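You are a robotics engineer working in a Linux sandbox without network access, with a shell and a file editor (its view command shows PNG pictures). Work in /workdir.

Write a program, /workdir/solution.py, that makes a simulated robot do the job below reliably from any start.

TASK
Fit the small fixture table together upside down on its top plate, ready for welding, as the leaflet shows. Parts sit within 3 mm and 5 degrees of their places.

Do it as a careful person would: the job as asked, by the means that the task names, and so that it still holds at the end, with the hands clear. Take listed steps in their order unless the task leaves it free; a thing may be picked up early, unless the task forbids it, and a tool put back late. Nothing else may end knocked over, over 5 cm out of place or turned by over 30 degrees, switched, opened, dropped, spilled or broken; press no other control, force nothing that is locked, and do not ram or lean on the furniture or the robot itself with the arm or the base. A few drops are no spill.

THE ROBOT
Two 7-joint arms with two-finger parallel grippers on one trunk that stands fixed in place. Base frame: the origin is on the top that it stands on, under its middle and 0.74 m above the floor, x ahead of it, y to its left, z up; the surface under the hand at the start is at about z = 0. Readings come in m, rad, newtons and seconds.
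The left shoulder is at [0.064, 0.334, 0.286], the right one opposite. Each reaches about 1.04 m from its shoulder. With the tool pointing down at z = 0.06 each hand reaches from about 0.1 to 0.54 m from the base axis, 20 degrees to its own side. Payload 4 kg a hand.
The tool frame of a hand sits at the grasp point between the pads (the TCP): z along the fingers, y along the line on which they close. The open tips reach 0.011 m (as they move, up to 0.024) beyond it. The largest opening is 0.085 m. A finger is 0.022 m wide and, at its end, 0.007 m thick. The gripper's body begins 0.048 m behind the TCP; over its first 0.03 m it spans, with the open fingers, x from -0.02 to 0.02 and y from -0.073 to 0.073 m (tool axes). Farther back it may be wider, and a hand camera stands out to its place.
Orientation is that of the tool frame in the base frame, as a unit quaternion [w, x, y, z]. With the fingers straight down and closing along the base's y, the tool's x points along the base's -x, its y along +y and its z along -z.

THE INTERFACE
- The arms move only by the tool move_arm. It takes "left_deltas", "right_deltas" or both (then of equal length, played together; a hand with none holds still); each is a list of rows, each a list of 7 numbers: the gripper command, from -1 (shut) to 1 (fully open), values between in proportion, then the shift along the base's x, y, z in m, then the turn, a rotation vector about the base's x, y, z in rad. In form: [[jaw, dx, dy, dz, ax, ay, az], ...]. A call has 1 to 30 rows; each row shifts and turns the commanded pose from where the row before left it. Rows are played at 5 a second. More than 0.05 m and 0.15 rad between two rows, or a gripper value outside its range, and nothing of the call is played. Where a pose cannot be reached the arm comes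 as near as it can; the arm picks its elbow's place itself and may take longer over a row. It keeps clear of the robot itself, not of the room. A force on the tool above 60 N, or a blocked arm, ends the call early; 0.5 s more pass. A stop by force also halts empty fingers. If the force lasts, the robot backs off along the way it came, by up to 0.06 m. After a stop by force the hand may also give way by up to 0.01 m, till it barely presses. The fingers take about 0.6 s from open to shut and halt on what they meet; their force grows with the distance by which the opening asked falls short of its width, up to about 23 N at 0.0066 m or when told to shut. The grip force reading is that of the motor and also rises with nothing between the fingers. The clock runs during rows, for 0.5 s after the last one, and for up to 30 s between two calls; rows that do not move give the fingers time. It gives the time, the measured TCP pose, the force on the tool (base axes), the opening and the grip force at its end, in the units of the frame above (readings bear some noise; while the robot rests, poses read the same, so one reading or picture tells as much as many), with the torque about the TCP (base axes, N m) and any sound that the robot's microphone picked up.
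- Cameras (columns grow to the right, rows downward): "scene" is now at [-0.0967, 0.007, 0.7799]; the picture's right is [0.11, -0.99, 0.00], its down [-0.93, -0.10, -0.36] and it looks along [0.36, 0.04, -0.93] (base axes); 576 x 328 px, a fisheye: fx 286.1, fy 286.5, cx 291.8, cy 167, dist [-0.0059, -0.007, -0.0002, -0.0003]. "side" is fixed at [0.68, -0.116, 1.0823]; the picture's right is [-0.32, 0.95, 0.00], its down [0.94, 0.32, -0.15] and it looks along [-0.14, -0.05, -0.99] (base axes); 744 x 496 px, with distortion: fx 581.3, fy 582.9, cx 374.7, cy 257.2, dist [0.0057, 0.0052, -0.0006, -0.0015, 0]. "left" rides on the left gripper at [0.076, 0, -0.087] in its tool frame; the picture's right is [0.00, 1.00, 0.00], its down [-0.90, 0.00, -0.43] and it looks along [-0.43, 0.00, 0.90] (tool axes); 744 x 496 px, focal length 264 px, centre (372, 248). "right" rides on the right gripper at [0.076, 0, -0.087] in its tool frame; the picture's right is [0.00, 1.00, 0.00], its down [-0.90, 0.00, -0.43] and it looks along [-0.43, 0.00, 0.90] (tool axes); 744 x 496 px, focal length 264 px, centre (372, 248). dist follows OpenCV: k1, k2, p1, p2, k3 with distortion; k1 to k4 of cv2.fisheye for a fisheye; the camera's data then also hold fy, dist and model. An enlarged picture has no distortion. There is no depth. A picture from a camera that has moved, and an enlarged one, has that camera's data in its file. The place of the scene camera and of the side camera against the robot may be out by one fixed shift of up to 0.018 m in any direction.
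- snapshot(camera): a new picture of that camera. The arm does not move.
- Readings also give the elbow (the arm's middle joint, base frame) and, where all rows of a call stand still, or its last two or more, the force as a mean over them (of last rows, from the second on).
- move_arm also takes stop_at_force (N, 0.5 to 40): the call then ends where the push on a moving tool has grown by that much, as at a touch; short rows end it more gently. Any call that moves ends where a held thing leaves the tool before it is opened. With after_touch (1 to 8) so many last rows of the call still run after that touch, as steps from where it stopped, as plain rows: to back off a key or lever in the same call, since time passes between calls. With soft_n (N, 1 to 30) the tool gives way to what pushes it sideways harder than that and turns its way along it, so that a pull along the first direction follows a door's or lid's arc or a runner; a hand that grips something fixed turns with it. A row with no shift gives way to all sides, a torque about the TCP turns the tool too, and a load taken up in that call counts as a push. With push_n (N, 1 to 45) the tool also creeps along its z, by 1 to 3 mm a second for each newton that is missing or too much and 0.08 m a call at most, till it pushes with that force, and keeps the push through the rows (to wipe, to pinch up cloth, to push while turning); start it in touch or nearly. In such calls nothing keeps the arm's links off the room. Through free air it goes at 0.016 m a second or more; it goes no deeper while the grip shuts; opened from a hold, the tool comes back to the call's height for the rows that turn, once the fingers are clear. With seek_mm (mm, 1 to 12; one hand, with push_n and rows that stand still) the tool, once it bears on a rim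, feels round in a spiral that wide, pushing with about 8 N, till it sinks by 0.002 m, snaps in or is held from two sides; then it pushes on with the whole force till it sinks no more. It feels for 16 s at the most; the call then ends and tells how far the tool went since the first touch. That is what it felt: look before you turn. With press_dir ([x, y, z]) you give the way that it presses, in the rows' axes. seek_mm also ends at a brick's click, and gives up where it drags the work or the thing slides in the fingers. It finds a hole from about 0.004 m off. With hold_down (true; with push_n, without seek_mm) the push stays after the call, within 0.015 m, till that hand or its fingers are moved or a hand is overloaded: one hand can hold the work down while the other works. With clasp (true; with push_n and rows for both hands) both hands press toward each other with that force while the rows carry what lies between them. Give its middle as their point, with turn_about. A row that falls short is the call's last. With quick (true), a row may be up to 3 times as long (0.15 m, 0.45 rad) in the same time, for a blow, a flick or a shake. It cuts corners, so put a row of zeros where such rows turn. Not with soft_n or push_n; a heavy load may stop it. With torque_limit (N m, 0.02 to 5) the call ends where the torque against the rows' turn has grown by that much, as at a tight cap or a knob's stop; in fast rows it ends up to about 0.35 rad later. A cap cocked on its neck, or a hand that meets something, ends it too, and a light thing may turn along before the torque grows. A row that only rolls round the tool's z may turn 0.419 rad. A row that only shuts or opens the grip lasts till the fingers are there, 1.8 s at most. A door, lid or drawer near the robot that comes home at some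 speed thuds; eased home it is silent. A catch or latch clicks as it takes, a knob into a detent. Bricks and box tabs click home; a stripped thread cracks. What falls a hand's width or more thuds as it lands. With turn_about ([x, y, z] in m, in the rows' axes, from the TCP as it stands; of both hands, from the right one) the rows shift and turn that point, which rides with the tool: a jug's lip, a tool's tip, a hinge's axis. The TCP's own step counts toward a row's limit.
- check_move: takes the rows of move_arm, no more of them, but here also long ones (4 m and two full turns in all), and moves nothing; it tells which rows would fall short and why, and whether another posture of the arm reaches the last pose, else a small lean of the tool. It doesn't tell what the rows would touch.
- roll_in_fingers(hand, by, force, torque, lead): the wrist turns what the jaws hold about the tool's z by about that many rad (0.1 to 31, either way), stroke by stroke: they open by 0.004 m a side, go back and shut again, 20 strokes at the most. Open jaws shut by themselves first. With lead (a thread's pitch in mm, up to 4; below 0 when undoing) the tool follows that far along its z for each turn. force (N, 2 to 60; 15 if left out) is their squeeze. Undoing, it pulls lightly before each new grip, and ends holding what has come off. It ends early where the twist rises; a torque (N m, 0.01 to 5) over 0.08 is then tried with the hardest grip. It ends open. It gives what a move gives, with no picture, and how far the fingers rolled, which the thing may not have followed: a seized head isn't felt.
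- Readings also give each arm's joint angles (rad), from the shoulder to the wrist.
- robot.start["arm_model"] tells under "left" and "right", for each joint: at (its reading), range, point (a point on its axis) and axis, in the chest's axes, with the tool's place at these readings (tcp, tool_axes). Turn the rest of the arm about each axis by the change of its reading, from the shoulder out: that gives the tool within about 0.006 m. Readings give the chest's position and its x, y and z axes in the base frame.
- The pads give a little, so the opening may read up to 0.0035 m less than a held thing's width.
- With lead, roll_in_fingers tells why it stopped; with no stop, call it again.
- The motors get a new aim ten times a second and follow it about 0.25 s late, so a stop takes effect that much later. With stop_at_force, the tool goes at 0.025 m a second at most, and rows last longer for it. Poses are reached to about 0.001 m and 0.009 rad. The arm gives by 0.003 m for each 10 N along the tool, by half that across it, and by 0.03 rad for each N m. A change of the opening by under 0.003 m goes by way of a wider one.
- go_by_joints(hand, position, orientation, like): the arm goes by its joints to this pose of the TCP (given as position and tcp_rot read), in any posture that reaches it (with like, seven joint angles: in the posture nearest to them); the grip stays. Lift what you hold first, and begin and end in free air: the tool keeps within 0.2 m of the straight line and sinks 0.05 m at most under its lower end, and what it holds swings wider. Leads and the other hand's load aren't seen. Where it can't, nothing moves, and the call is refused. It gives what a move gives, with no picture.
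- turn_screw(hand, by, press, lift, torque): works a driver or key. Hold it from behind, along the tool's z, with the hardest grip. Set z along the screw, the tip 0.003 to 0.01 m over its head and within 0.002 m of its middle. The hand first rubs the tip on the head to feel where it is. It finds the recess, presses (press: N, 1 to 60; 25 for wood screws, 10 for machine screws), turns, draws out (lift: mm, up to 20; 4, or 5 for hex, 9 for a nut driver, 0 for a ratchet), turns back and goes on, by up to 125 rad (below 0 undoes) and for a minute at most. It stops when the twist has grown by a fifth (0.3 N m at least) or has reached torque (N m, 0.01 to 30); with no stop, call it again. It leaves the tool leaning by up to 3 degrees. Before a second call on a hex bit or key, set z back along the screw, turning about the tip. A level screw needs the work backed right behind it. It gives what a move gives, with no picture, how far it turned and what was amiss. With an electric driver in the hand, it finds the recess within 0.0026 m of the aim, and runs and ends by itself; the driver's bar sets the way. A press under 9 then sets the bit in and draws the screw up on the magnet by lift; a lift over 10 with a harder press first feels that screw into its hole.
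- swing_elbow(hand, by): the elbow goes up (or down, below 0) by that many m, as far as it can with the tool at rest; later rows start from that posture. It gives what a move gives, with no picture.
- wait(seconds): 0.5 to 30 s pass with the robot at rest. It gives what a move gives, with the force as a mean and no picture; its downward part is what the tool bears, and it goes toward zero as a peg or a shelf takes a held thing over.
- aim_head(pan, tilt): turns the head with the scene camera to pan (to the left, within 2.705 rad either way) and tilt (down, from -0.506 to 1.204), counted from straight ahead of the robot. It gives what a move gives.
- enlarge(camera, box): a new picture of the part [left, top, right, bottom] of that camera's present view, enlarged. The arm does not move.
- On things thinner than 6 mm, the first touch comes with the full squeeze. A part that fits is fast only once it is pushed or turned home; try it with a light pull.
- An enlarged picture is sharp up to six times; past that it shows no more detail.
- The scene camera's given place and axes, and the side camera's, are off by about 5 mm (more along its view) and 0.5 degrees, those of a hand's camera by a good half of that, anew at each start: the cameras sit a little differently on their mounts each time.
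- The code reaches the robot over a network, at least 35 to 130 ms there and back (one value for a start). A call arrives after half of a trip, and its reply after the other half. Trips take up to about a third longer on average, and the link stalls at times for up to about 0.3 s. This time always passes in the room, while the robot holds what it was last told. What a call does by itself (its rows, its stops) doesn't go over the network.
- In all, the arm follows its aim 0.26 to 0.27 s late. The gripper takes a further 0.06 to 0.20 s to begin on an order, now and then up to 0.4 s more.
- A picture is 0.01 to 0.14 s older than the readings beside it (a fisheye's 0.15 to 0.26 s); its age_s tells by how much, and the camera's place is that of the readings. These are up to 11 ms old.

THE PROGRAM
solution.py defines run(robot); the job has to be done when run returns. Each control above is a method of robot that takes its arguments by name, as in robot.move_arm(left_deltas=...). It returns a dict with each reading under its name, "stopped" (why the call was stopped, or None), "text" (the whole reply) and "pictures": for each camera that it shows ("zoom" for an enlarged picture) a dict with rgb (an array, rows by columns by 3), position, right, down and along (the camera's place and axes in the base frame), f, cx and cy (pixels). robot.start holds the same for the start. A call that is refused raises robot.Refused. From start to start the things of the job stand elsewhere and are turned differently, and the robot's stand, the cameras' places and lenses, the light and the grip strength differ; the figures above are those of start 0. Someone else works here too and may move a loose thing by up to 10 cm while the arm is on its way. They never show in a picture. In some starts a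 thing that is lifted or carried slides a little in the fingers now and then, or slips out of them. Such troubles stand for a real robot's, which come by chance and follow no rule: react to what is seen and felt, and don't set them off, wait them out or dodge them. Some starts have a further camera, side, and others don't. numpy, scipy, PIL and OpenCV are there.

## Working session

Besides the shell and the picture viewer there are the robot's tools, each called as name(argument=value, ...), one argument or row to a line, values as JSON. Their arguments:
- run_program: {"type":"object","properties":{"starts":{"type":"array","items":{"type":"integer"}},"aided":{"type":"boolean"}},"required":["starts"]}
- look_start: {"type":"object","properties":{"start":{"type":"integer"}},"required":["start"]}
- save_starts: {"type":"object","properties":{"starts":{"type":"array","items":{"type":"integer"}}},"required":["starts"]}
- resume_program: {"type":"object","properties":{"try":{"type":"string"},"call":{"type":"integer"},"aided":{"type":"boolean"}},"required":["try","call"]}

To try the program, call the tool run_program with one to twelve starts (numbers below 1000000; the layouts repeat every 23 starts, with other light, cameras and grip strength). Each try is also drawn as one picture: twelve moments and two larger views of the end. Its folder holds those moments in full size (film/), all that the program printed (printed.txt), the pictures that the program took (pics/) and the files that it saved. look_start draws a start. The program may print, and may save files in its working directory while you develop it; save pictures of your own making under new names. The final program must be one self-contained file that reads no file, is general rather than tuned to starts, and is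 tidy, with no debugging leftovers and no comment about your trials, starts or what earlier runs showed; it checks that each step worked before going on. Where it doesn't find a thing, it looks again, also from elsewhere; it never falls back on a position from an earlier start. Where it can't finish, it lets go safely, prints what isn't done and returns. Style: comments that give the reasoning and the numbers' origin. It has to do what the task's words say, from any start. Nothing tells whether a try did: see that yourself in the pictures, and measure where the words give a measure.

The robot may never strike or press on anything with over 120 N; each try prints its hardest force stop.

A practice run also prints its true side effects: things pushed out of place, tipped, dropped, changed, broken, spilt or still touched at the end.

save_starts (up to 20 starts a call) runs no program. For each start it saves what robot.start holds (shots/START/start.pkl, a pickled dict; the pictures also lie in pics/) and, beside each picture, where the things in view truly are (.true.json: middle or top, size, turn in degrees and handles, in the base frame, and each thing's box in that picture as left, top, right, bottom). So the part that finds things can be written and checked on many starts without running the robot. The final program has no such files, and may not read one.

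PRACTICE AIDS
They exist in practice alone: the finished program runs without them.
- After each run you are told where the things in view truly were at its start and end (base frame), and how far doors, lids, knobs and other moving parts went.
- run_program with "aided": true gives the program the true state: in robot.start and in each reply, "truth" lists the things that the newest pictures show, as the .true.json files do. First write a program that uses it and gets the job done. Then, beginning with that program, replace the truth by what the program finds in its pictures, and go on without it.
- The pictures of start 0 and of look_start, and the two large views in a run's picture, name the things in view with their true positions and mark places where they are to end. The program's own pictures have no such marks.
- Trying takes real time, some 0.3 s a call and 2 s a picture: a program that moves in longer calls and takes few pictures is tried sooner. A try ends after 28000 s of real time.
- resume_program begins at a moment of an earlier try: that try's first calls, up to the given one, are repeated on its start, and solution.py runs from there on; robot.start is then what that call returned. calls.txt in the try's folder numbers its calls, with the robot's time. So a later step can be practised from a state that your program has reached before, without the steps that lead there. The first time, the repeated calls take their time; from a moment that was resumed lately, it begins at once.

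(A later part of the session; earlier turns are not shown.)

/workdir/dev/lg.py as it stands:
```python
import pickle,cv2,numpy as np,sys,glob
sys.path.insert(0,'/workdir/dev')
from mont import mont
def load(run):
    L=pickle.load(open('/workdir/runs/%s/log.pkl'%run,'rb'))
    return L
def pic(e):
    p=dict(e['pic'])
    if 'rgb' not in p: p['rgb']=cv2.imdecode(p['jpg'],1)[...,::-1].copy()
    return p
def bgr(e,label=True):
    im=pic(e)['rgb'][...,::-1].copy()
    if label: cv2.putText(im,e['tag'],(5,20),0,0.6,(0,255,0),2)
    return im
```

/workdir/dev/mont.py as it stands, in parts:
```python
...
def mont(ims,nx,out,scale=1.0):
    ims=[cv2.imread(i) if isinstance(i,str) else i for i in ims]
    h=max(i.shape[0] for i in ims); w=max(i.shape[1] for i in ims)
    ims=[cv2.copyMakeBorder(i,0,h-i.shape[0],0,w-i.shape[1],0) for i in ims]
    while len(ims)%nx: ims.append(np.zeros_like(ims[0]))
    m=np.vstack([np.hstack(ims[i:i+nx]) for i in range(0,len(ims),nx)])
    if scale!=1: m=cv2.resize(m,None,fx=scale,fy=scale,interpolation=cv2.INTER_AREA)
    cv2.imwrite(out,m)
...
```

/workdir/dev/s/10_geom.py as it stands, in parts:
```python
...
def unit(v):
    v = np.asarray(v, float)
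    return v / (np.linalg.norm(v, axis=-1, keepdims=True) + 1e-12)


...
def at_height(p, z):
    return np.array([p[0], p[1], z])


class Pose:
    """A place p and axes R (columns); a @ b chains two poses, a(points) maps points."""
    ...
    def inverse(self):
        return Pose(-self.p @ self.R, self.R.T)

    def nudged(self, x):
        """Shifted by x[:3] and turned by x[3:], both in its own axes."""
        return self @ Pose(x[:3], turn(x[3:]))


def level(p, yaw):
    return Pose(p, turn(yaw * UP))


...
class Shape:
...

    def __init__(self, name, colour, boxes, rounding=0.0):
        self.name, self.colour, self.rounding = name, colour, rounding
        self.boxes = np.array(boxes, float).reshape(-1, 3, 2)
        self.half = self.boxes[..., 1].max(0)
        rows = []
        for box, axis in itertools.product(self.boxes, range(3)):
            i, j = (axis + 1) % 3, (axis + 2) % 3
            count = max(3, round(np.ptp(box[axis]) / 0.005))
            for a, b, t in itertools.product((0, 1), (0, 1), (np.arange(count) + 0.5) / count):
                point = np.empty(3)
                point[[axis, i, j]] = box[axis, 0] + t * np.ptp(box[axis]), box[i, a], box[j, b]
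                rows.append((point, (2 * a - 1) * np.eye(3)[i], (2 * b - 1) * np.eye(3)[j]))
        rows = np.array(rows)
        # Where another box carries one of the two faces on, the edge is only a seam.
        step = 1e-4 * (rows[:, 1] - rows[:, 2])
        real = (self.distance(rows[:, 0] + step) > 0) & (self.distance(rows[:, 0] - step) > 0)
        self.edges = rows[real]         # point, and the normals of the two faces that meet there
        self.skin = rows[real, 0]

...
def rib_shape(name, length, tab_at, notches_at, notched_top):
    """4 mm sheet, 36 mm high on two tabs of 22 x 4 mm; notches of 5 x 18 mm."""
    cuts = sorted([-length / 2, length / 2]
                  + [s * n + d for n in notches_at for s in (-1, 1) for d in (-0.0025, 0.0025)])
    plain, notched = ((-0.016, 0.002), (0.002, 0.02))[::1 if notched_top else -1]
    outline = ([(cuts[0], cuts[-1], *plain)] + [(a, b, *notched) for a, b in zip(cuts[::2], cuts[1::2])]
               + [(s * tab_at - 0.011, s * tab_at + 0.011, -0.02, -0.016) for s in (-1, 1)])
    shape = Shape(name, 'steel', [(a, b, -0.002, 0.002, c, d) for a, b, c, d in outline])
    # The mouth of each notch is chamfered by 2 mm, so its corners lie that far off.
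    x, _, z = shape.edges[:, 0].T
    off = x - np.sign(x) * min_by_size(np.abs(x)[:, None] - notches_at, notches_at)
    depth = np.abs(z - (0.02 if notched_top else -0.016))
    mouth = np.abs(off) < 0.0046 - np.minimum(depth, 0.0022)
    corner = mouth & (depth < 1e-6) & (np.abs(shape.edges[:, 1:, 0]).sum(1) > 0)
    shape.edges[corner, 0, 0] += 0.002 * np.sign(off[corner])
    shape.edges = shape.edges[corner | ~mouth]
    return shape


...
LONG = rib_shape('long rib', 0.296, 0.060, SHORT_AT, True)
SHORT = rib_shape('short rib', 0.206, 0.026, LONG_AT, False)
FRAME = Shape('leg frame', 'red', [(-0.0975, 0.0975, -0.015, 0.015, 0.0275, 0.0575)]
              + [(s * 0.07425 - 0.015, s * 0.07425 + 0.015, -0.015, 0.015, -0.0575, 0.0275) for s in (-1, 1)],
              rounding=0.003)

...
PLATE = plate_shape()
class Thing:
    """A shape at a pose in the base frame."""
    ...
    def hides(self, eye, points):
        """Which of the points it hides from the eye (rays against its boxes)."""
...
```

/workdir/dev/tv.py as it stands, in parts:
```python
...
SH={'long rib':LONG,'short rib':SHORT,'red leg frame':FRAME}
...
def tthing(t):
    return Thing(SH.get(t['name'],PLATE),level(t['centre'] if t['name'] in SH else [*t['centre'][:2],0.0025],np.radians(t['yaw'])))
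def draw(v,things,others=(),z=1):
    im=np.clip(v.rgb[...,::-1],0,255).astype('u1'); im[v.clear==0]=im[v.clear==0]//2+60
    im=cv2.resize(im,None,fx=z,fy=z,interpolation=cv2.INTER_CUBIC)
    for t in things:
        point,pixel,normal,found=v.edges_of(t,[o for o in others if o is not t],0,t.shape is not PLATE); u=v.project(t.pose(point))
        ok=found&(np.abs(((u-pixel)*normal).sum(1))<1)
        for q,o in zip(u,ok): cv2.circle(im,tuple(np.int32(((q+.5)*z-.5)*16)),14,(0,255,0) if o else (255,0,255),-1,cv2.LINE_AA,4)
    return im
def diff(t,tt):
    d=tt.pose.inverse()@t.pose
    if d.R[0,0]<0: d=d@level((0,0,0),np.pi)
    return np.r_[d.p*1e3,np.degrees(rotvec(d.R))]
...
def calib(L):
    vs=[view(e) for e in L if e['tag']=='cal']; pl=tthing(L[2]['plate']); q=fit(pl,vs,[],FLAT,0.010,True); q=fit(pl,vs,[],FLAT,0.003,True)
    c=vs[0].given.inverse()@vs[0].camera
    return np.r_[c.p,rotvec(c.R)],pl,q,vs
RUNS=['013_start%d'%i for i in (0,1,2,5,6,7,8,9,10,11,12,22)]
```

View /tmp/a.png

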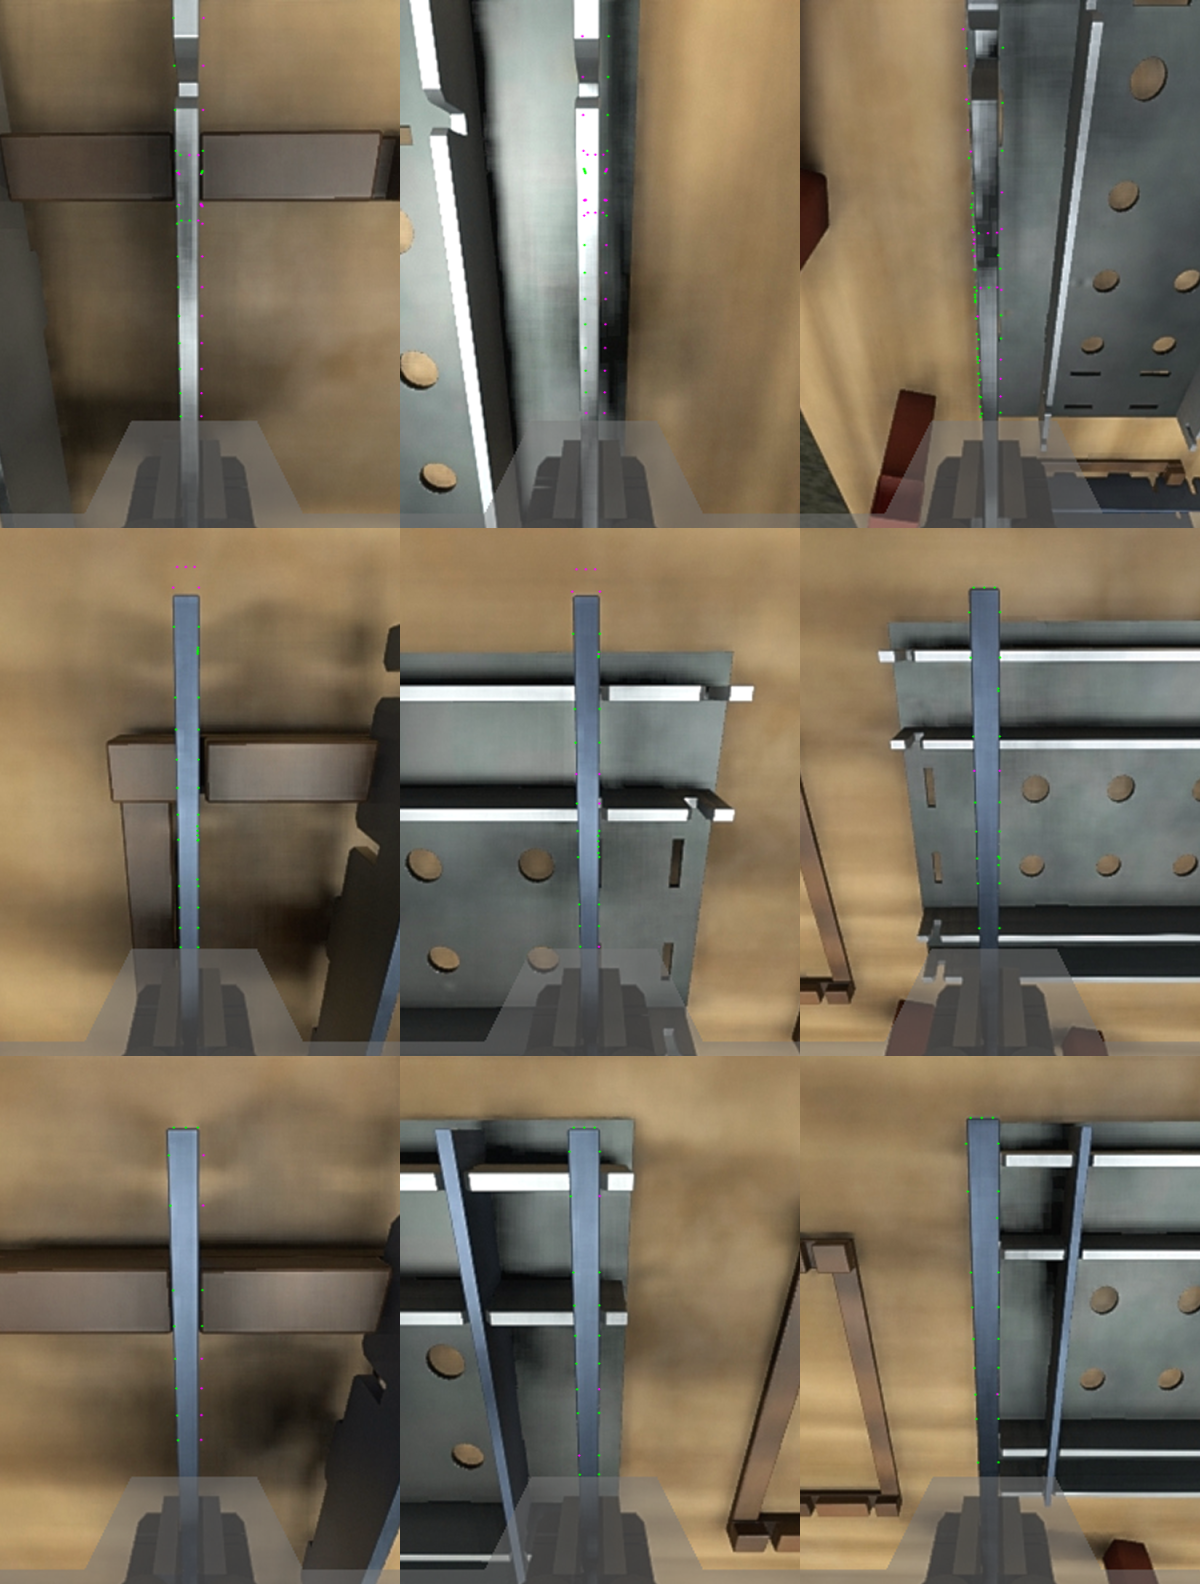

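```bash
cd /workdir/dev/s; cat > 20_vision.py <<'E'
# ---------------------------------------------------------------- seeing

def ramp(value, low, high):
    return np.clip((value - low) / (high - low), 0, 1)


class View:
    """One picture without distortion: its camera, and how much each pixel looks like a part."""

    def __init__(self, picture, correction=np.zeros(6), opening=None):
        axes = np.column_stack([picture['right'], picture['down'], picture['along']])
        self.given = Pose(picture['position'], Rotation.from_matrix(axes).as_matrix())
        self.camera = self.given.nudged(correction)
        self.f = picture['f']
        self.centre = np.array([picture['cx'], picture['cy']]) - 0.5    # pixels counted at their middles
        # The cameras' colour casts differ, so each picture is balanced to make the bench's wood
        # (its commonest warm colour) come out as 160 : 133 : 94. Steel is then grey or bluish.
        rgb = picture['rgb'].astype(np.float32) + 6
        r, g, b = rgb.reshape(-1, 3).T
        wood = (r > 1.3 * b) & (r * b < 1.02 * g * g) & (g > 60)
        if wood.mean() > 0.03:
            rgb *= np.float32((160, 133, 94) / np.median(rgb.reshape(-1, 3)[wood], axis=0))
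        r, g, b = np.log(cv2.GaussianBlur(rgb, (0, 0), 0.6)).transpose(2, 0, 1)
        self.rgb = rgb
        self.mask = {'steel': ramp(r - b, 0.42, 0.16), 'red': ramp(r - g, 0.4, 0.65)}
        self.wood = (np.abs(r - b - 0.56) < 0.16) & (np.abs(r - g - 0.2) < 0.09) & (g > np.log(50))
        self.clear = np.ones(r.shape, np.uint8)
        if opening is not None:
            self.blank_fingers(opening)

    def blank_fingers(self, opening):
        """The gripper's outline in its own camera, as tangents from the optical axis."""
        inner = opening / 2 / 0.125
        finger = [(inner - 0.015, 0.06), (inner + 0.13, 0.06), (inner + 0.24, 0.28), (inner + 0.47, 0.28),
                  (inner + 1.3, 0.85), (inner + 1.3, 1.1), (-0.1, 1.1), (-0.1, 0.68), (inner - 0.015, 0.68)]
        for side in (-1, 1):
            cv2.fillPoly(self.clear, [np.int32(self.centre + self.f * np.array(finger) * (side, 1))], 0)

    def project(self, points, camera=None):
        x = (camera or self.camera).inverse()(points)
        return self.centre + self.f * x[..., :2] / np.maximum(x[..., 2:], 1e-3)

    def read(self, layer, pixels, outside=0.0):
        return map_coordinates(layer, [pixels[..., 1], pixels[..., 0]], output=np.float32, order=1, cval=outside)

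    def shows(self, points):
        return self.read(self.clear, self.project(points)) > 0.99

    def outline(self, thing, others, creases=False):
        """The thing's edge points in sight (own axes); for each the outward normal in the picture,
        whether it is on the rim of the thing's image, and whether its edge runs lengthwise."""
        shape, eye = thing.shape, thing.pose.inverse()(self.camera.p)
        point, first, second = shape.edges.transpose(1, 0, 2)
        sight, along = eye - point, np.cross(first, second)
        facing = np.array([(sight * first).sum(1) > 0, (sight * second).sum(1) > 0])
        rim = facing[0] != facing[1]
        out = unit(np.cross(along, sight))
        out *= np.sign((out * (first + second)).sum(1, keepdims=True))
        world = thing.pose(point + 3e-4 * (first + second))
        # Edges on the bench are left out: their shadows would shift them.
        use = (rim | (creases & facing.all(0))) & (world[:, 2] > 0.002) & self.shows(world)
        for other in [thing, *others]:
            use[use] = ~other.hides(self.camera.p, world[use])
        if shape is FRAME:
            # The tubes' long corners are rounded to 3 mm; the outline runs inside the sharp corner.
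            rounded = np.abs(np.where(point[:, 2] > 0.027, along[:, 0], along[:, 2]))
            point = point + 0.003 * rounded[:, None] * (out - first - second)
        point, along, out = point[use], along[use], out[use]
        pixel = self.project(thing.pose(point))
        normal = unit(self.project(thing.pose(point + 1e-4 * along)) - pixel)[:, ::-1] * (-1, 1)
        normal *= np.sign(((self.project(thing.pose(point + 1e-4 * out)) - pixel) * normal).sum(1, keepdims=True))
        return point, normal, rim[use], np.abs(along[:, 0]) > 0.7

    def seek(self, thing, point, normal, rim, reach):
        """Seeks each edge point within reach (m) across its edge; gives the pixels, and which were found."""
        pixel, mask = self.project(thing.pose(point)), self.mask[thing.shape.colour]
        span = max(1.5, reach * self.f / np.linalg.norm(self.camera.p - thing.pose.p))
        steps = np.arange(-round(2 * span) - 6, round(2 * span) + 7) / 2
        probes = (pixel[:, None, None] + steps[:, None, None] * normal[:, None, None]
                  + np.array([-1, 0, 1])[:, None] * (normal[:, ::-1] * (-1, 1))[:, None, None])

        def slope(layer, blur):
            return gaussian_filter1d(self.read(layer, probes, np.nan).mean(2), blur, 1, order=1, mode='nearest')

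        strength = np.nan_to_num(np.sqrt(sum(slope(self.rgb[..., c], 1.3) ** 2 for c in range(3))))
        # Of the peaks, prefer a near one, and on a rim one where the part's colour ends.
        leaving = np.nan_to_num(-slope(mask, 2.5)) * 7 * rim[:, None]
        peak = (strength >= np.roll(strength, 1, 1)) & (strength > np.roll(strength, -1, 1)) & (np.abs(steps) <= span)
        merit = peak * np.sqrt(strength) * np.maximum(0, 0.3 + leaving) * np.exp(-0.5 * (steps / span) ** 2)
        best, rows = np.clip(merit.argmax(1), 1, len(steps) - 2), np.arange(len(point))
        before, top, after = (strength[rows, best + k] for k in (-1, 0, 1))
        shift = steps[best] + 0.25 * (before - after) / np.minimum(before - 2 * top + after, -1e-6)
        pixel = pixel + shift[:, None] * normal
        return pixel, (merit.max(1, initial=0) > 0) & (top > 3) & (self.read(mask, pixel - 1.2 * normal) > 0.4)

    def bars(self, shape, height, around, radius, count):
        """Rough poses of the shape's main bar, lying level at that height near a point.

        The picture is laid flat at that height and turned in steps; a bar has the part's colour
        along its core, and not on its flanks nor past its ends. A rib's flanks are taken halfway
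        to its neighbours in the rack, 45 mm away.
        """
        core, flank = {PLATE: (0.095, 0.118), FRAME: (0.011, 0.034)}.get(shape, (0.001, 0.0225))
        cell = 0.004 if shape is PLATE else 0.002
        half = round((radius + shape.half[0] + 0.03) / cell)
        axis = np.arange(-half, half + 1) * cell
        grid = np.stack([*np.meshgrid(around[0] + axis, around[1] + axis), np.full((len(axis),) * 2, height)], -1)
        flat = self.read(np.where(self.clear, self.mask[shape.colour], 0.4), self.project(grid), 0.4)
        length, width, aside = (round(v / cell) for v in (shape.half[0] - 0.004, core, flank))
        beyond, too_far, hits = round((shape.half[0] + 0.022) / cell), np.hypot(axis, axis[:, None]) > radius, []
        for yaw in np.radians(np.arange(0, 180, 1.5)):
            turned = cv2.warpAffine(flat, cv2.getRotationMatrix2D((half, half), np.degrees(yaw), 1), flat.shape)
            body, strip, end = (cv2.blur(turned, (2 * a + 1, 2 * b + 1))
                                for a, b in ((length, width), (length, 1), (3, max(1, width))))
            score = (body - 0.35 * (np.roll(strip, aside, 0) + np.roll(strip, -aside, 0))
                     - 0.15 * (np.roll(end, beyond, 1) + np.roll(end, -beyond, 1)))
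            score[too_far] = 0
            for row, col in np.argwhere((score > 0.35) & (score == cv2.dilate(score, np.ones((9, 25))))):
                hits.append((score[row, col], yaw, axis[col], axis[row]))
        poses = []
        for _, yaw, x, y in sorted(hits, reverse=True)[:100 * count]:
            pose = level(at_height(around, height), yaw) @ Pose((x, y, 0))
            if len(poses) < count and not any(in_line(pose, other, 0.02) for other in poses):
                poses.append(pose)
        return poses


def in_line(a, b, within):
    """Whether two long things at these poses would take up the same ground."""
    return np.all(np.abs(b.R.T @ at_height(a.p - b.p, 0))[:1] < 0.1) and abs(a.R[:, 0] @ b.R[:, 0]) > 0.95 \
        and abs(np.cross(b.R[:, 0], a.p - b.p)[2]) < within


def slide(thing, views, others, reach):
    """Shifts the thing lengthwise to where its ends and notches best part its colour from the rest."""
    shifts = np.arange(-reach, reach, 0.0005)
    score = -np.abs(shifts)
    for view in views:
        point, normal, rim, lengthwise = view.outline(thing, others)
        pixel = view.project(thing.pose(point[~lengthwise] + shifts[:, None, None] * (1, 0, 0)))
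        for side in (-1, 1):
            score -= side * view.read(view.mask[thing.shape.colour], pixel + 2 * side * normal[~lengthwise], 0.5).sum(1)
    thing.pose = thing.pose @ Pose((shifts[score.argmax()], 0, 0))


def fit(thing, views, others, give, reach=0.004, calibrate=False):
    """Moves the thing till its edges lie on those in the views.

    give: how far its pose may be off (shifts and turns in its own axes). With calibrate, the
    common error of the views' camera mount is solved for as well and put into the views.
    Returns the share of its lengthwise edges that lie within a pixel, and that of the others.
    """
    start, x = thing.pose, np.zeros(12 if calibrate else 6)
    spread = np.r_[give, [0.005] * 3, [0.01] * 3][:len(x)]      # the mount: as stated for the robot
    for span in (reach, reach / 2, reach / 4, 0, 0):
        seen, lengthwise, hit = [], [], []
        for view in views:
            point, normal, rim, runs = view.outline(thing, others, span == 0 and thing.shape in (LONG, SHORT))
            pixel, found = view.seek(thing, point, normal, rim, span)
            seen.append((view, point[found], pixel[found], normal[found]))
            lengthwise += list(runs)
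            hit += list(found)

        def misses(x):
            pose = start.nudged(x[:6])
            return np.concatenate([((view.project(pose(point), view.given.nudged(x[6:]) if calibrate else None)
                                     - pixel) * normal).sum(1) for view, point, pixel, normal in seen])

        # Robust weights, scaled to the span: a miss of a third of it counts half.
        scale = max(0.4, span * views[0].f / np.linalg.norm(views[0].camera.p - start.p) / 3)
        for _ in range(4):
            miss = misses(x)
            slopes = np.column_stack([(misses(x + 1e-6 * e) - miss) / 1e-6 for e in np.eye(len(x))])
            weighted = slopes.T / (scale ** 2 + miss ** 2) / 4      # neighbouring points err together
            x -= np.linalg.solve(weighted @ slopes + np.diag(spread ** -2.0), weighted @ miss + x / spread ** 2)
        thing.pose = start.nudged(x[:6])
        if calibrate:
            for view in views:
                view.camera = view.given.nudged(x[6:])
    thing.error = np.sqrt(np.diag(np.linalg.inv(weighted @ slopes + np.diag(spread ** -2.0))))[:6]
    lengthwise, hit = np.array(lengthwise, bool), np.array(hit, bool)
    hit[hit.copy()] = np.abs(misses(x)) < 1
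    return hit[lengthwise].sum() / max(20, lengthwise.sum()), hit[~lengthwise].sum() / max(6, (~lengthwise).sum())
E
python - <<'E'
import re
p='/workdir/dev/s/10_geom.py'; s=open(p).read()
s=s.replace("def __init__(self, name, colour, boxes, rounding=0.0):\n        self.name, self.colour, self.rounding = name, colour, rounding","def __init__(self, name, colour, boxes):\n        self.name, self.colour = name, colour")
s=s.replace("for s in (-1, 1)],\n              rounding=0.003)","for s in (-1, 1)])")
open(p,'w').write(s)
p='/workdir/dev/tv.py'; s=open(p).read()
s=s.replace("point,pixel,normal,found=v.edges_of(t,[o for o in others if o is not t],0,t.shape is not PLATE);","point,normal,rim,_=v.outline(t,[o for o in others if o is not t],t.shape in (LONG,SHORT)); pixel,found=v.seek(t,point,normal,rim,0);")
open(p,'w').write(s)
E
cat > /tmp/m.py <<'E'
exec(open('/workdir/dev/tv.py').read())
ims=[]; res={}
for r in RUNS[:11]:
    L=load(r); corr,pl,qq,vs=calib(L)
    for i,e in enumerate(L):
        k,_,n=e['tag'].partition(' ')
        if n not in SH or k!='above': continue
        sh=SH[n]; side=e['cam']; rd=e['read']; w,x,y,z=rd[side+'_tcp_rot']; tool=Pose(rd[side+'_position'],Rotation.from_quat([x,y,z,w]).as_matrix())
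        tr=[t for t in e['truth'] if t['name']==n]
        if not tr: continue
        v=view(e,corr)
        t=min(tr,key=lambda t:np.linalg.norm(np.array(t['centre'][:2])-tool.p[:2])); tt=tthing(t)
        oth=[tthing(o) for o in e['truth'] if o['name'] in SH and o is not t]
        c=v.bars(sh,0.1 if sh is FRAME else 0.026,tt.pose.p,0.02,1)
        if not c: print('  NONE',n); continue
        th=Thing(sh,Pose(at_height(c[0].p,tt.pose.p[2]),c[0].R)); d0=diff(th,tt); give=np.array([.01,.01,3e-4,.003 if sh is FRAME else .05,.002,.05])
        fit(th,[v],oth,give,0.006); slide(th,[v],oth,0.025); q=fit(th,[v],oth,give,0.003)
        d=diff(th,tt); res.setdefault(n,[]).append(np.r_[q,d,th.error[0]*1e3])
        if min(q)<0.6 or abs(d[0])>1.2: print(r,i,n,np.array(q),d,th.error[:2]*1e3,t['tilt']); ims.append(draw(v,[th],oth))
for n,a in res.items(): a=np.array(a); print(n,len(a),np.median(a,0),a.std(0),a.min(0)[:2])
mont(ims[:6],3,'/tmp/a.png',0.66)
E
python /tmp/m.py
```

```text
013_start0 21 long rib [1. 1.] [ 1.82  0.98  0.02  0.13 -0.01 -0.21] [0.13 0.14] 0
013_start0 26 long rib [1.   0.97] [ 1.24  0.36  0.02 -0.14 -0.02 -0.22] [0.13 0.15] 0
013_start0 31 long rib [1. 1.] [ 1.29 -0.18  0.11 -0.72 -0.04 -0.26] [0.13 0.14] 0
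013_start0 37 short rib [1. 1.] [ 1.59  0.54 -0.16  0.04  0.02 -0.23] [0.27 0.11] 0
013_start0 42 short rib [1. 1.] [ 1.73  0.89 -0.1   0.21  0.02 -0.22] [0.25 0.11] 0
013_start0 47 short rib [1. 1.] [ 1.54 -0.69 -0.14 -0.52  0.02 -0.22] [0.26 0.12] 0
013_start1 53 red leg frame [1.   0.58] [-0.45 -0.26 -0.11 -0.    0.04  0.26] [0.28 0.18] 0
013_start2 28 long rib [0.95 0.8 ] [26.96  1.47 -0.01  3.2  -0.    0.15] [0.37 0.16] 0
013_start5 7 red leg frame [1.  0.5] [-0.69 -0.36 -0.08  0.   -0.03  0.45] [0.3  0.18] 0
013_start5 31 long rib [0.94 0.96] [ 1.31  1.96 -0.07  3.94  0.02 -0.05] [0.22 0.13] 0
013_start5 74 red leg frame [1.  0.5] [-0.94 -0.79 -0.11 -0.   -0.01 -0.01] [0.32 0.18] 0
013_start6 23 long rib [0.97 0.95] [ 3.03  2.19 -0.02  3.43 -0.    0.13] [0.22 0.14] 0
013_start7 7 red leg frame [1.  0.5] [-1.21 -0.59  0.1   0.    0.   -0.66] [0.49 0.18] 0
013_start9 7 red leg frame [1.   0.42] [ 1.18 -0.39 -0.    0.    0.01  0.26] [0.23 0.18] 0
013_start11 7 red leg frame [0.9  0.17] [ 0.32  0.57  0.03  0.   -0.01 -0.28] [0.46 0.18] 0
013_start11 58 red leg frame [1.   0.42] [ 0.55  0.02 -0.04 -0.    0.01  0.11] [0.38 0.18] 0
013_start12 7 red leg frame [0.94 0.33] [-1.65 -0.11 -0.05 -0.    0.02  0.11] [0.54 0.18] 0
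013_start12 58 red leg frame [0.97 0.42] [-0.26  0.34  0.03 -0.    0.01  0.38] [0.28 0.18] 0
red leg frame 19 [ 1.    0.67 -0.19  0.12 -0.04 -0.    0.01 -0.01  0.28] [0.03 0.24 0.63 0.67 0.08 0.   0.03 0.33 0.1 ] [0.9  0.17]
long rib 41 [ 1.    0.97  0.38  0.96 -0.07  0.42 -0.    0.17  0.13] [0.03 0.06 4.14 0.79 0.07 1.55 0.02 0.18 0.05] [0.86 0.8 ]
short rib 32 [ 1.    1.   -0.01  0.61 -0.08  0.17 -0.01  0.18  0.23] [0.01 0.04 0.74 0.79 0.04 0.4  0.01 0.19 0.04] [0.96 0.8 ]
```

```bash
cd /workdir/dev; sed -i 's/if min(q)<0.6 or abs(d\[0\])>1.2: print(r,i,n,np.array(q),d,th.error\[:2\]\*1e3,t\[.tilt.\]); ims.append(draw(v,\[th\],oth))/if min(q)<0.35 or abs(d[0])>2.5: print(r,i,n,np.array(q),d,th.error[:2]*1e3,t); ims.append(draw(v,[th],oth,2)[:800,400:1100])/; s/mont(ims\[:6\],3,.\/tmp\/a.png.,0.66)/mont(ims[:4],2,"\/tmp\/a.png",0.9)/' /tmp/m.py; python /tmp/m.py
```

```text
013_start2 28 long rib [0.95 0.8 ] [26.96  1.47 -0.01  3.2  -0.    0.15] [0.37 0.16] {'name': 'long rib', 'centre': [0.817, 0.175, 0.024], 'size': [0.296, 0.004, 0.04], 'yaw': -90.0, 'tilt': 0, 'foot_top_z': [0.004, 0.044]}
013_start6 23 long rib [0.97 0.95] [ 3.03  2.19 -0.02  3.43 -0.    0.13] [0.22 0.14] {'name': 'long rib', 'centre': [0.817, 0.175, 0.024], 'size': [0.296, 0.004, 0.04], 'yaw': -90.0, 'tilt': 0, 'foot_top_z': [0.004, 0.044]}
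013_start11 7 red leg frame [0.9  0.17] [ 0.32  0.57  0.03  0.   -0.01 -0.28] [0.46 0.18] {'name': 'red leg frame', 'centre': [0.642, 0.19, 0.058], 'size': [0.195, 0.03, 0.115], 'yaw': 89.0, 'tilt': 0, 'foot_top_z': [0.0, 0.115]}
013_start12 7 red leg frame [0.94 0.33] [-1.65 -0.11 -0.05 -0.    0.02  0.11] [0.54 0.18] {'name': 'red leg frame', 'centre': [0.495, 0.28, 0.058], 'size': [0.195, 0.03, 0.115], 'yaw': 180.0, 'tilt': 0, 'foot_top_z': [0.0, 0.115]}
red leg frame 19 [ 1.    0.67 -0.19  0.12 -0.04 -0.    0.01 -0.01  0.28] [0.03 0.24 0.63 0.67 0.08 0.   0.03 0.33 0.1 ] [0.9  0.17]
long rib 41 [ 1.    0.97  0.38  0.96 -0.07  0.42 -0.    0.17  0.13] [0.03 0.06 4.14 0.79 0.07 1.55 0.02 0.18 0.05] [0.86 0.8 ]
short rib 32 [ 1.    1.   -0.01  0.61 -0.08  0.17 -0.01  0.18  0.23] [0.01 0.04 0.74 0.79 0.04 0.4  0.01 0.19 0.04] [0.96 0.8 ]
```

View /tmp/a.png

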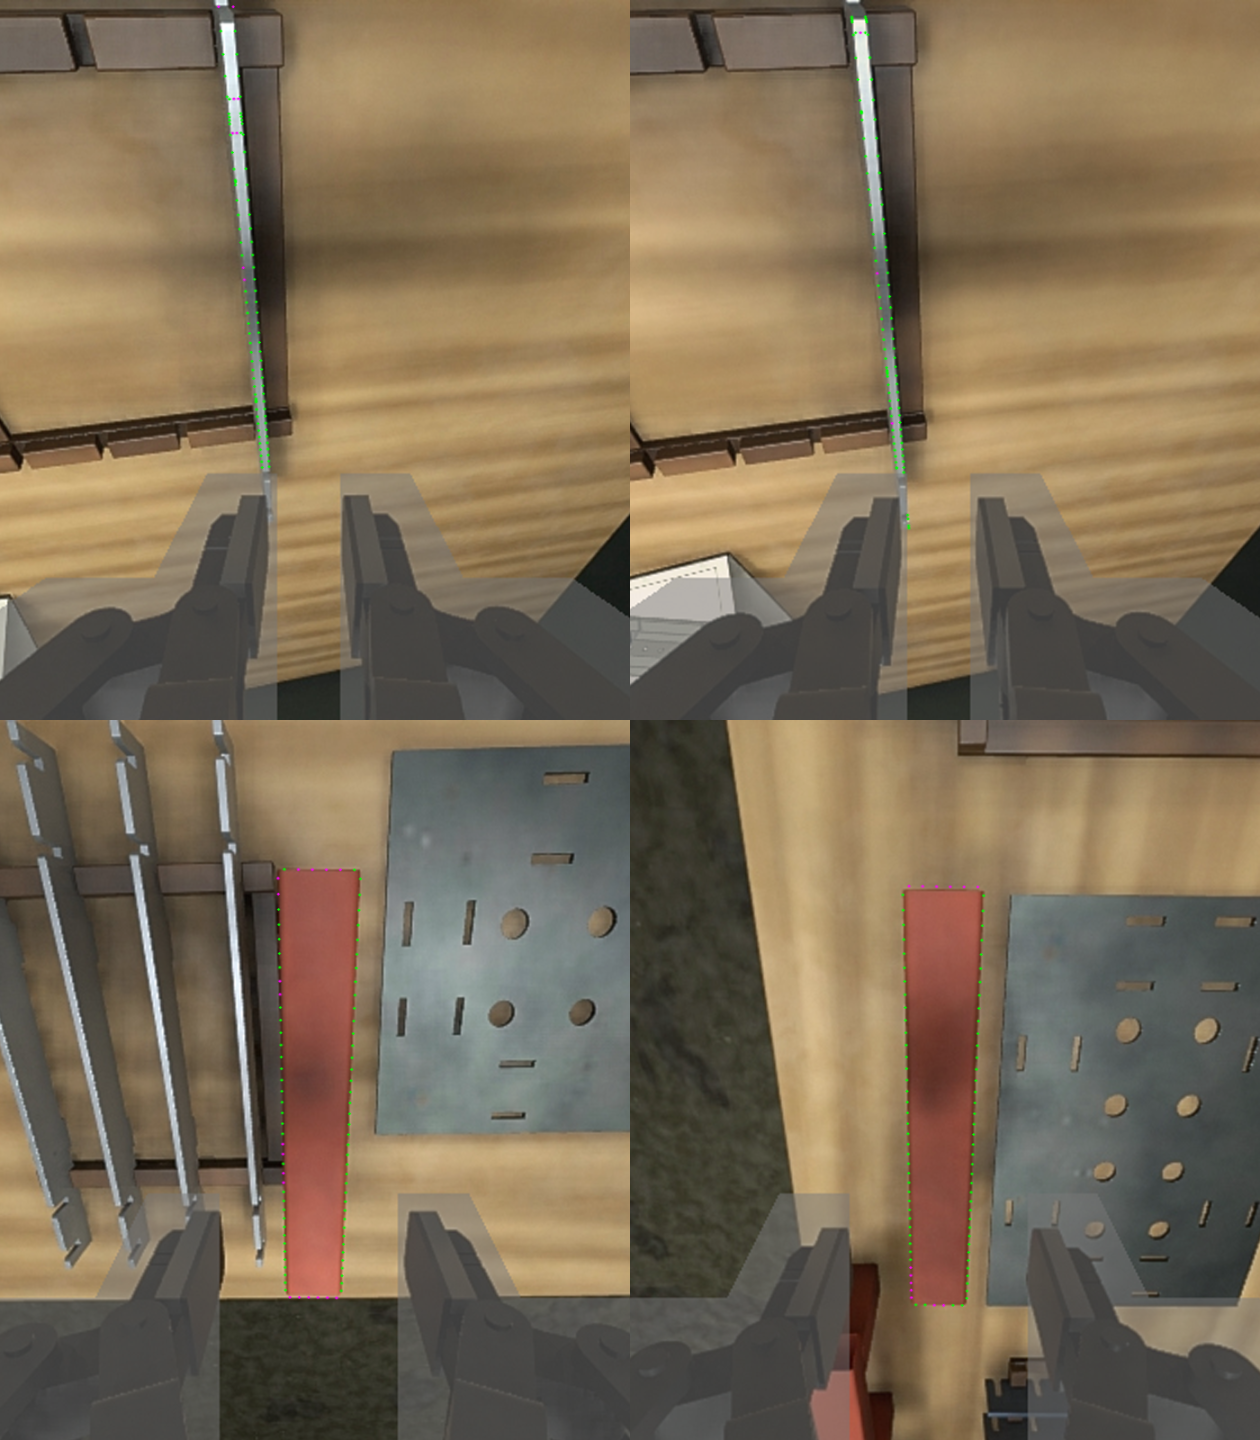

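```bash
cd /workdir/dev; cat > /tmp/m2.py <<'E'
exec(open('/workdir/dev/tv.py').read())
# bar length from end-edge misses
out=[]
for r in RUNS[:11]:
    L=load(r); corr,pl,qq,vs=calib(L)
    for e in L:
        if e['tag']!='above red leg frame': continue
        tool=np.array(e['read'][e['cam']+'_position']); tr=[t for t in e['truth'] if 'frame' in t['name']]
        t=min(tr,key=lambda t:np.linalg.norm(np.array(t['centre'][:2])-tool[:2])); th=tthing(t); th.pose.p[2]=0.0575; v=view(e,corr)
        fit(th,[v],[],np.array([.01,.01,1e-5,.003,1e-4,.05]),0.004)
        point,normal,rim,lw=v.outline(th,[]); pixel,found=v.seek(th,point,normal,rim,0.003)
        u=v.project(th.pose(point)); m=((pixel-u)*normal).sum(1); top=point[:,2]>0.05
        row=[]
        for ax in (0,1):
          s=0
          for sg in (-1,1):
            k=found&top&(lw==(ax==1))&(np.sign(point[:,ax])==sg); d=np.eye(3)[ax]*sg*1e-3
            sc=((v.project(th.pose(point+d))-u)*normal).sum(1); s+=np.median(m[k]/sc[k]) if k.any() else np.nan
          row.append(s)
        out.append(row)
print(np.array(out).T)
import json
for s in range(23):
    tr=json.load(open(glob.glob('/workdir/shots/%d/pics/*scene*.true.json'%s)[0])); tr=tr if isinstance(tr,list) else tr.get('things',tr)
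    print(s,[(t['name'][:4],t['centre'][:2],t['yaw'])+((t['size'],) if 'leaf' in t['name'] and s<2 else ()) for t in tr if 'rib' not in t['name'] and 'plate' not in t['name']])
E
python /tmp/m2.py
```

```text
[[-0.64 -0.77 -0.51 -0.94 -0.28 -0.97 -0.25 -1.09 -0.72 -0.7  -0.82 -0.24 -1.14 -1.35 -1.26 -1.   -1.2  -0.66 -0.7 ]
 [ 0.22  0.12  0.09  0.14  0.21  0.18  0.13  0.04  0.06  0.22  0.15 -0.25  0.16  0.12  0.1   0.13  0.09  0.2   0.13]]
0 [('red ', [0.559, -0.111], 121.0), ('red ', [0.299, 0.136], 120.0), ('leaf', [0.294, -0.53], 123.0, [0.42, 0.193, 0.265])]
1 [('red ', [0.545, 0.317], 167.0), ('red ', [0.238, 0.312], -15.0), ('leaf', [0.536, -0.139], -176.0, [0.42, 0.193, 0.265])]
2 [('red ', [0.527, 0.341], 163.0), ('red ', [0.233, 0.323], 161.0), ('leaf', [0.381, -0.136], 170.0)]
3 [('red ', [0.558, 0.319], 13.0), ('red ', [0.321, 0.323], 18.0), ('leaf', [0.477, -0.129], 177.0)]
4 [('red ', [0.503, 0.317], 178.0), ('red ', [0.226, 0.281], 174.0), ('leaf', [0.452, -0.182], -169.0)]
5 [('red ', [0.556, 0.289], -12.0), ('red ', [0.311, 0.312], -29.0), ('leaf', [0.526, -0.116], -173.0)]
6 [('red ', [0.538, 0.317], 158.0), ('red ', [0.276, 0.301], -164.0), ('leaf', [0.492, -0.154], -171.0)]
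7 [('red ', [0.543, 0.117], -130.0), ('red ', [0.755, 0.314], 55.0), ('leaf', [0.287, 0.526], 31.0)]
8 [('red ', [0.47, 0.356], 178.0), ('red ', [0.361, 0.29], -172.0), ('leaf', [0.367, -0.143], 168.0)]
9 [('red ', [0.55, 0.298], 171.0), ('red ', [0.24, 0.33], 169.0), ('leaf', [0.546, -0.158], -174.0)]
10 [('red ', [0.547, 0.32], 162.0), ('red ', [0.284, 0.344], -178.0), ('leaf', [0.357, -0.174], 169.0)]
11 [('red ', [0.642, 0.19], 89.0), ('red ', [0.239, 0.303], 13.0), ('leaf', [0.565, -0.142], -174.0)]
12 [('red ', [0.495, 0.28], 180.0), ('red ', [0.251, 0.341], -178.0), ('leaf', [0.559, -0.145], 163.0)]
13 [('red ', [0.497, 0.33], 16.0), ('red ', [0.257, 0.32], 173.0), ('leaf', [0.525, -0.165], 160.0)]
14 [('red ', [0.546, 0.324], 148.0), ('red ', [0.332, 0.328], 164.0), ('leaf', [0.578, -0.115], -172.0)]
15 [('red ', [0.494, 0.318], 0.0), ('red ', [0.281, 0.294], 6.0), ('leaf', [0.412, -0.189], 174.0)]
16 [('red ', [0.518, 0.284], -177.0), ('red ', [0.271, 0.329], 23.0), ('leaf', [0.392, -0.152], -179.0)]
17 [('red ', [0.564, 0.275], 177.0), ('red ', [0.313, 0.317], -178.0), ('leaf', [0.401, -0.158], -159.0)]
18 [('red ', [0.516, 0.304], -162.0), ('red ', [0.239, 0.319], 21.0), ('leaf', [0.514, -0.188], 178.0)]
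19 [('red ', [0.536, 0.32], -164.0), ('red ', [0.273, 0.301], 172.0), ('leaf', [0.363, -0.138], 179.0)]
20 [('red ', [0.53, 0.32], -165.0), ('red ', [0.282, 0.303], 8.0), ('leaf', [0.349, -0.168], 173.0)]
21 [('red ', [0.529, 0.297], 174.0), ('red ', [0.306, 0.323], 10.0), ('leaf', [0.368, -0.094], 177.0)]
22 [('red ', [0.376, 0.327], 31.0), ('red ', [0.254, 0.248], 89.0), ('leaf', [0.348, -0.156], -171.0)]
```

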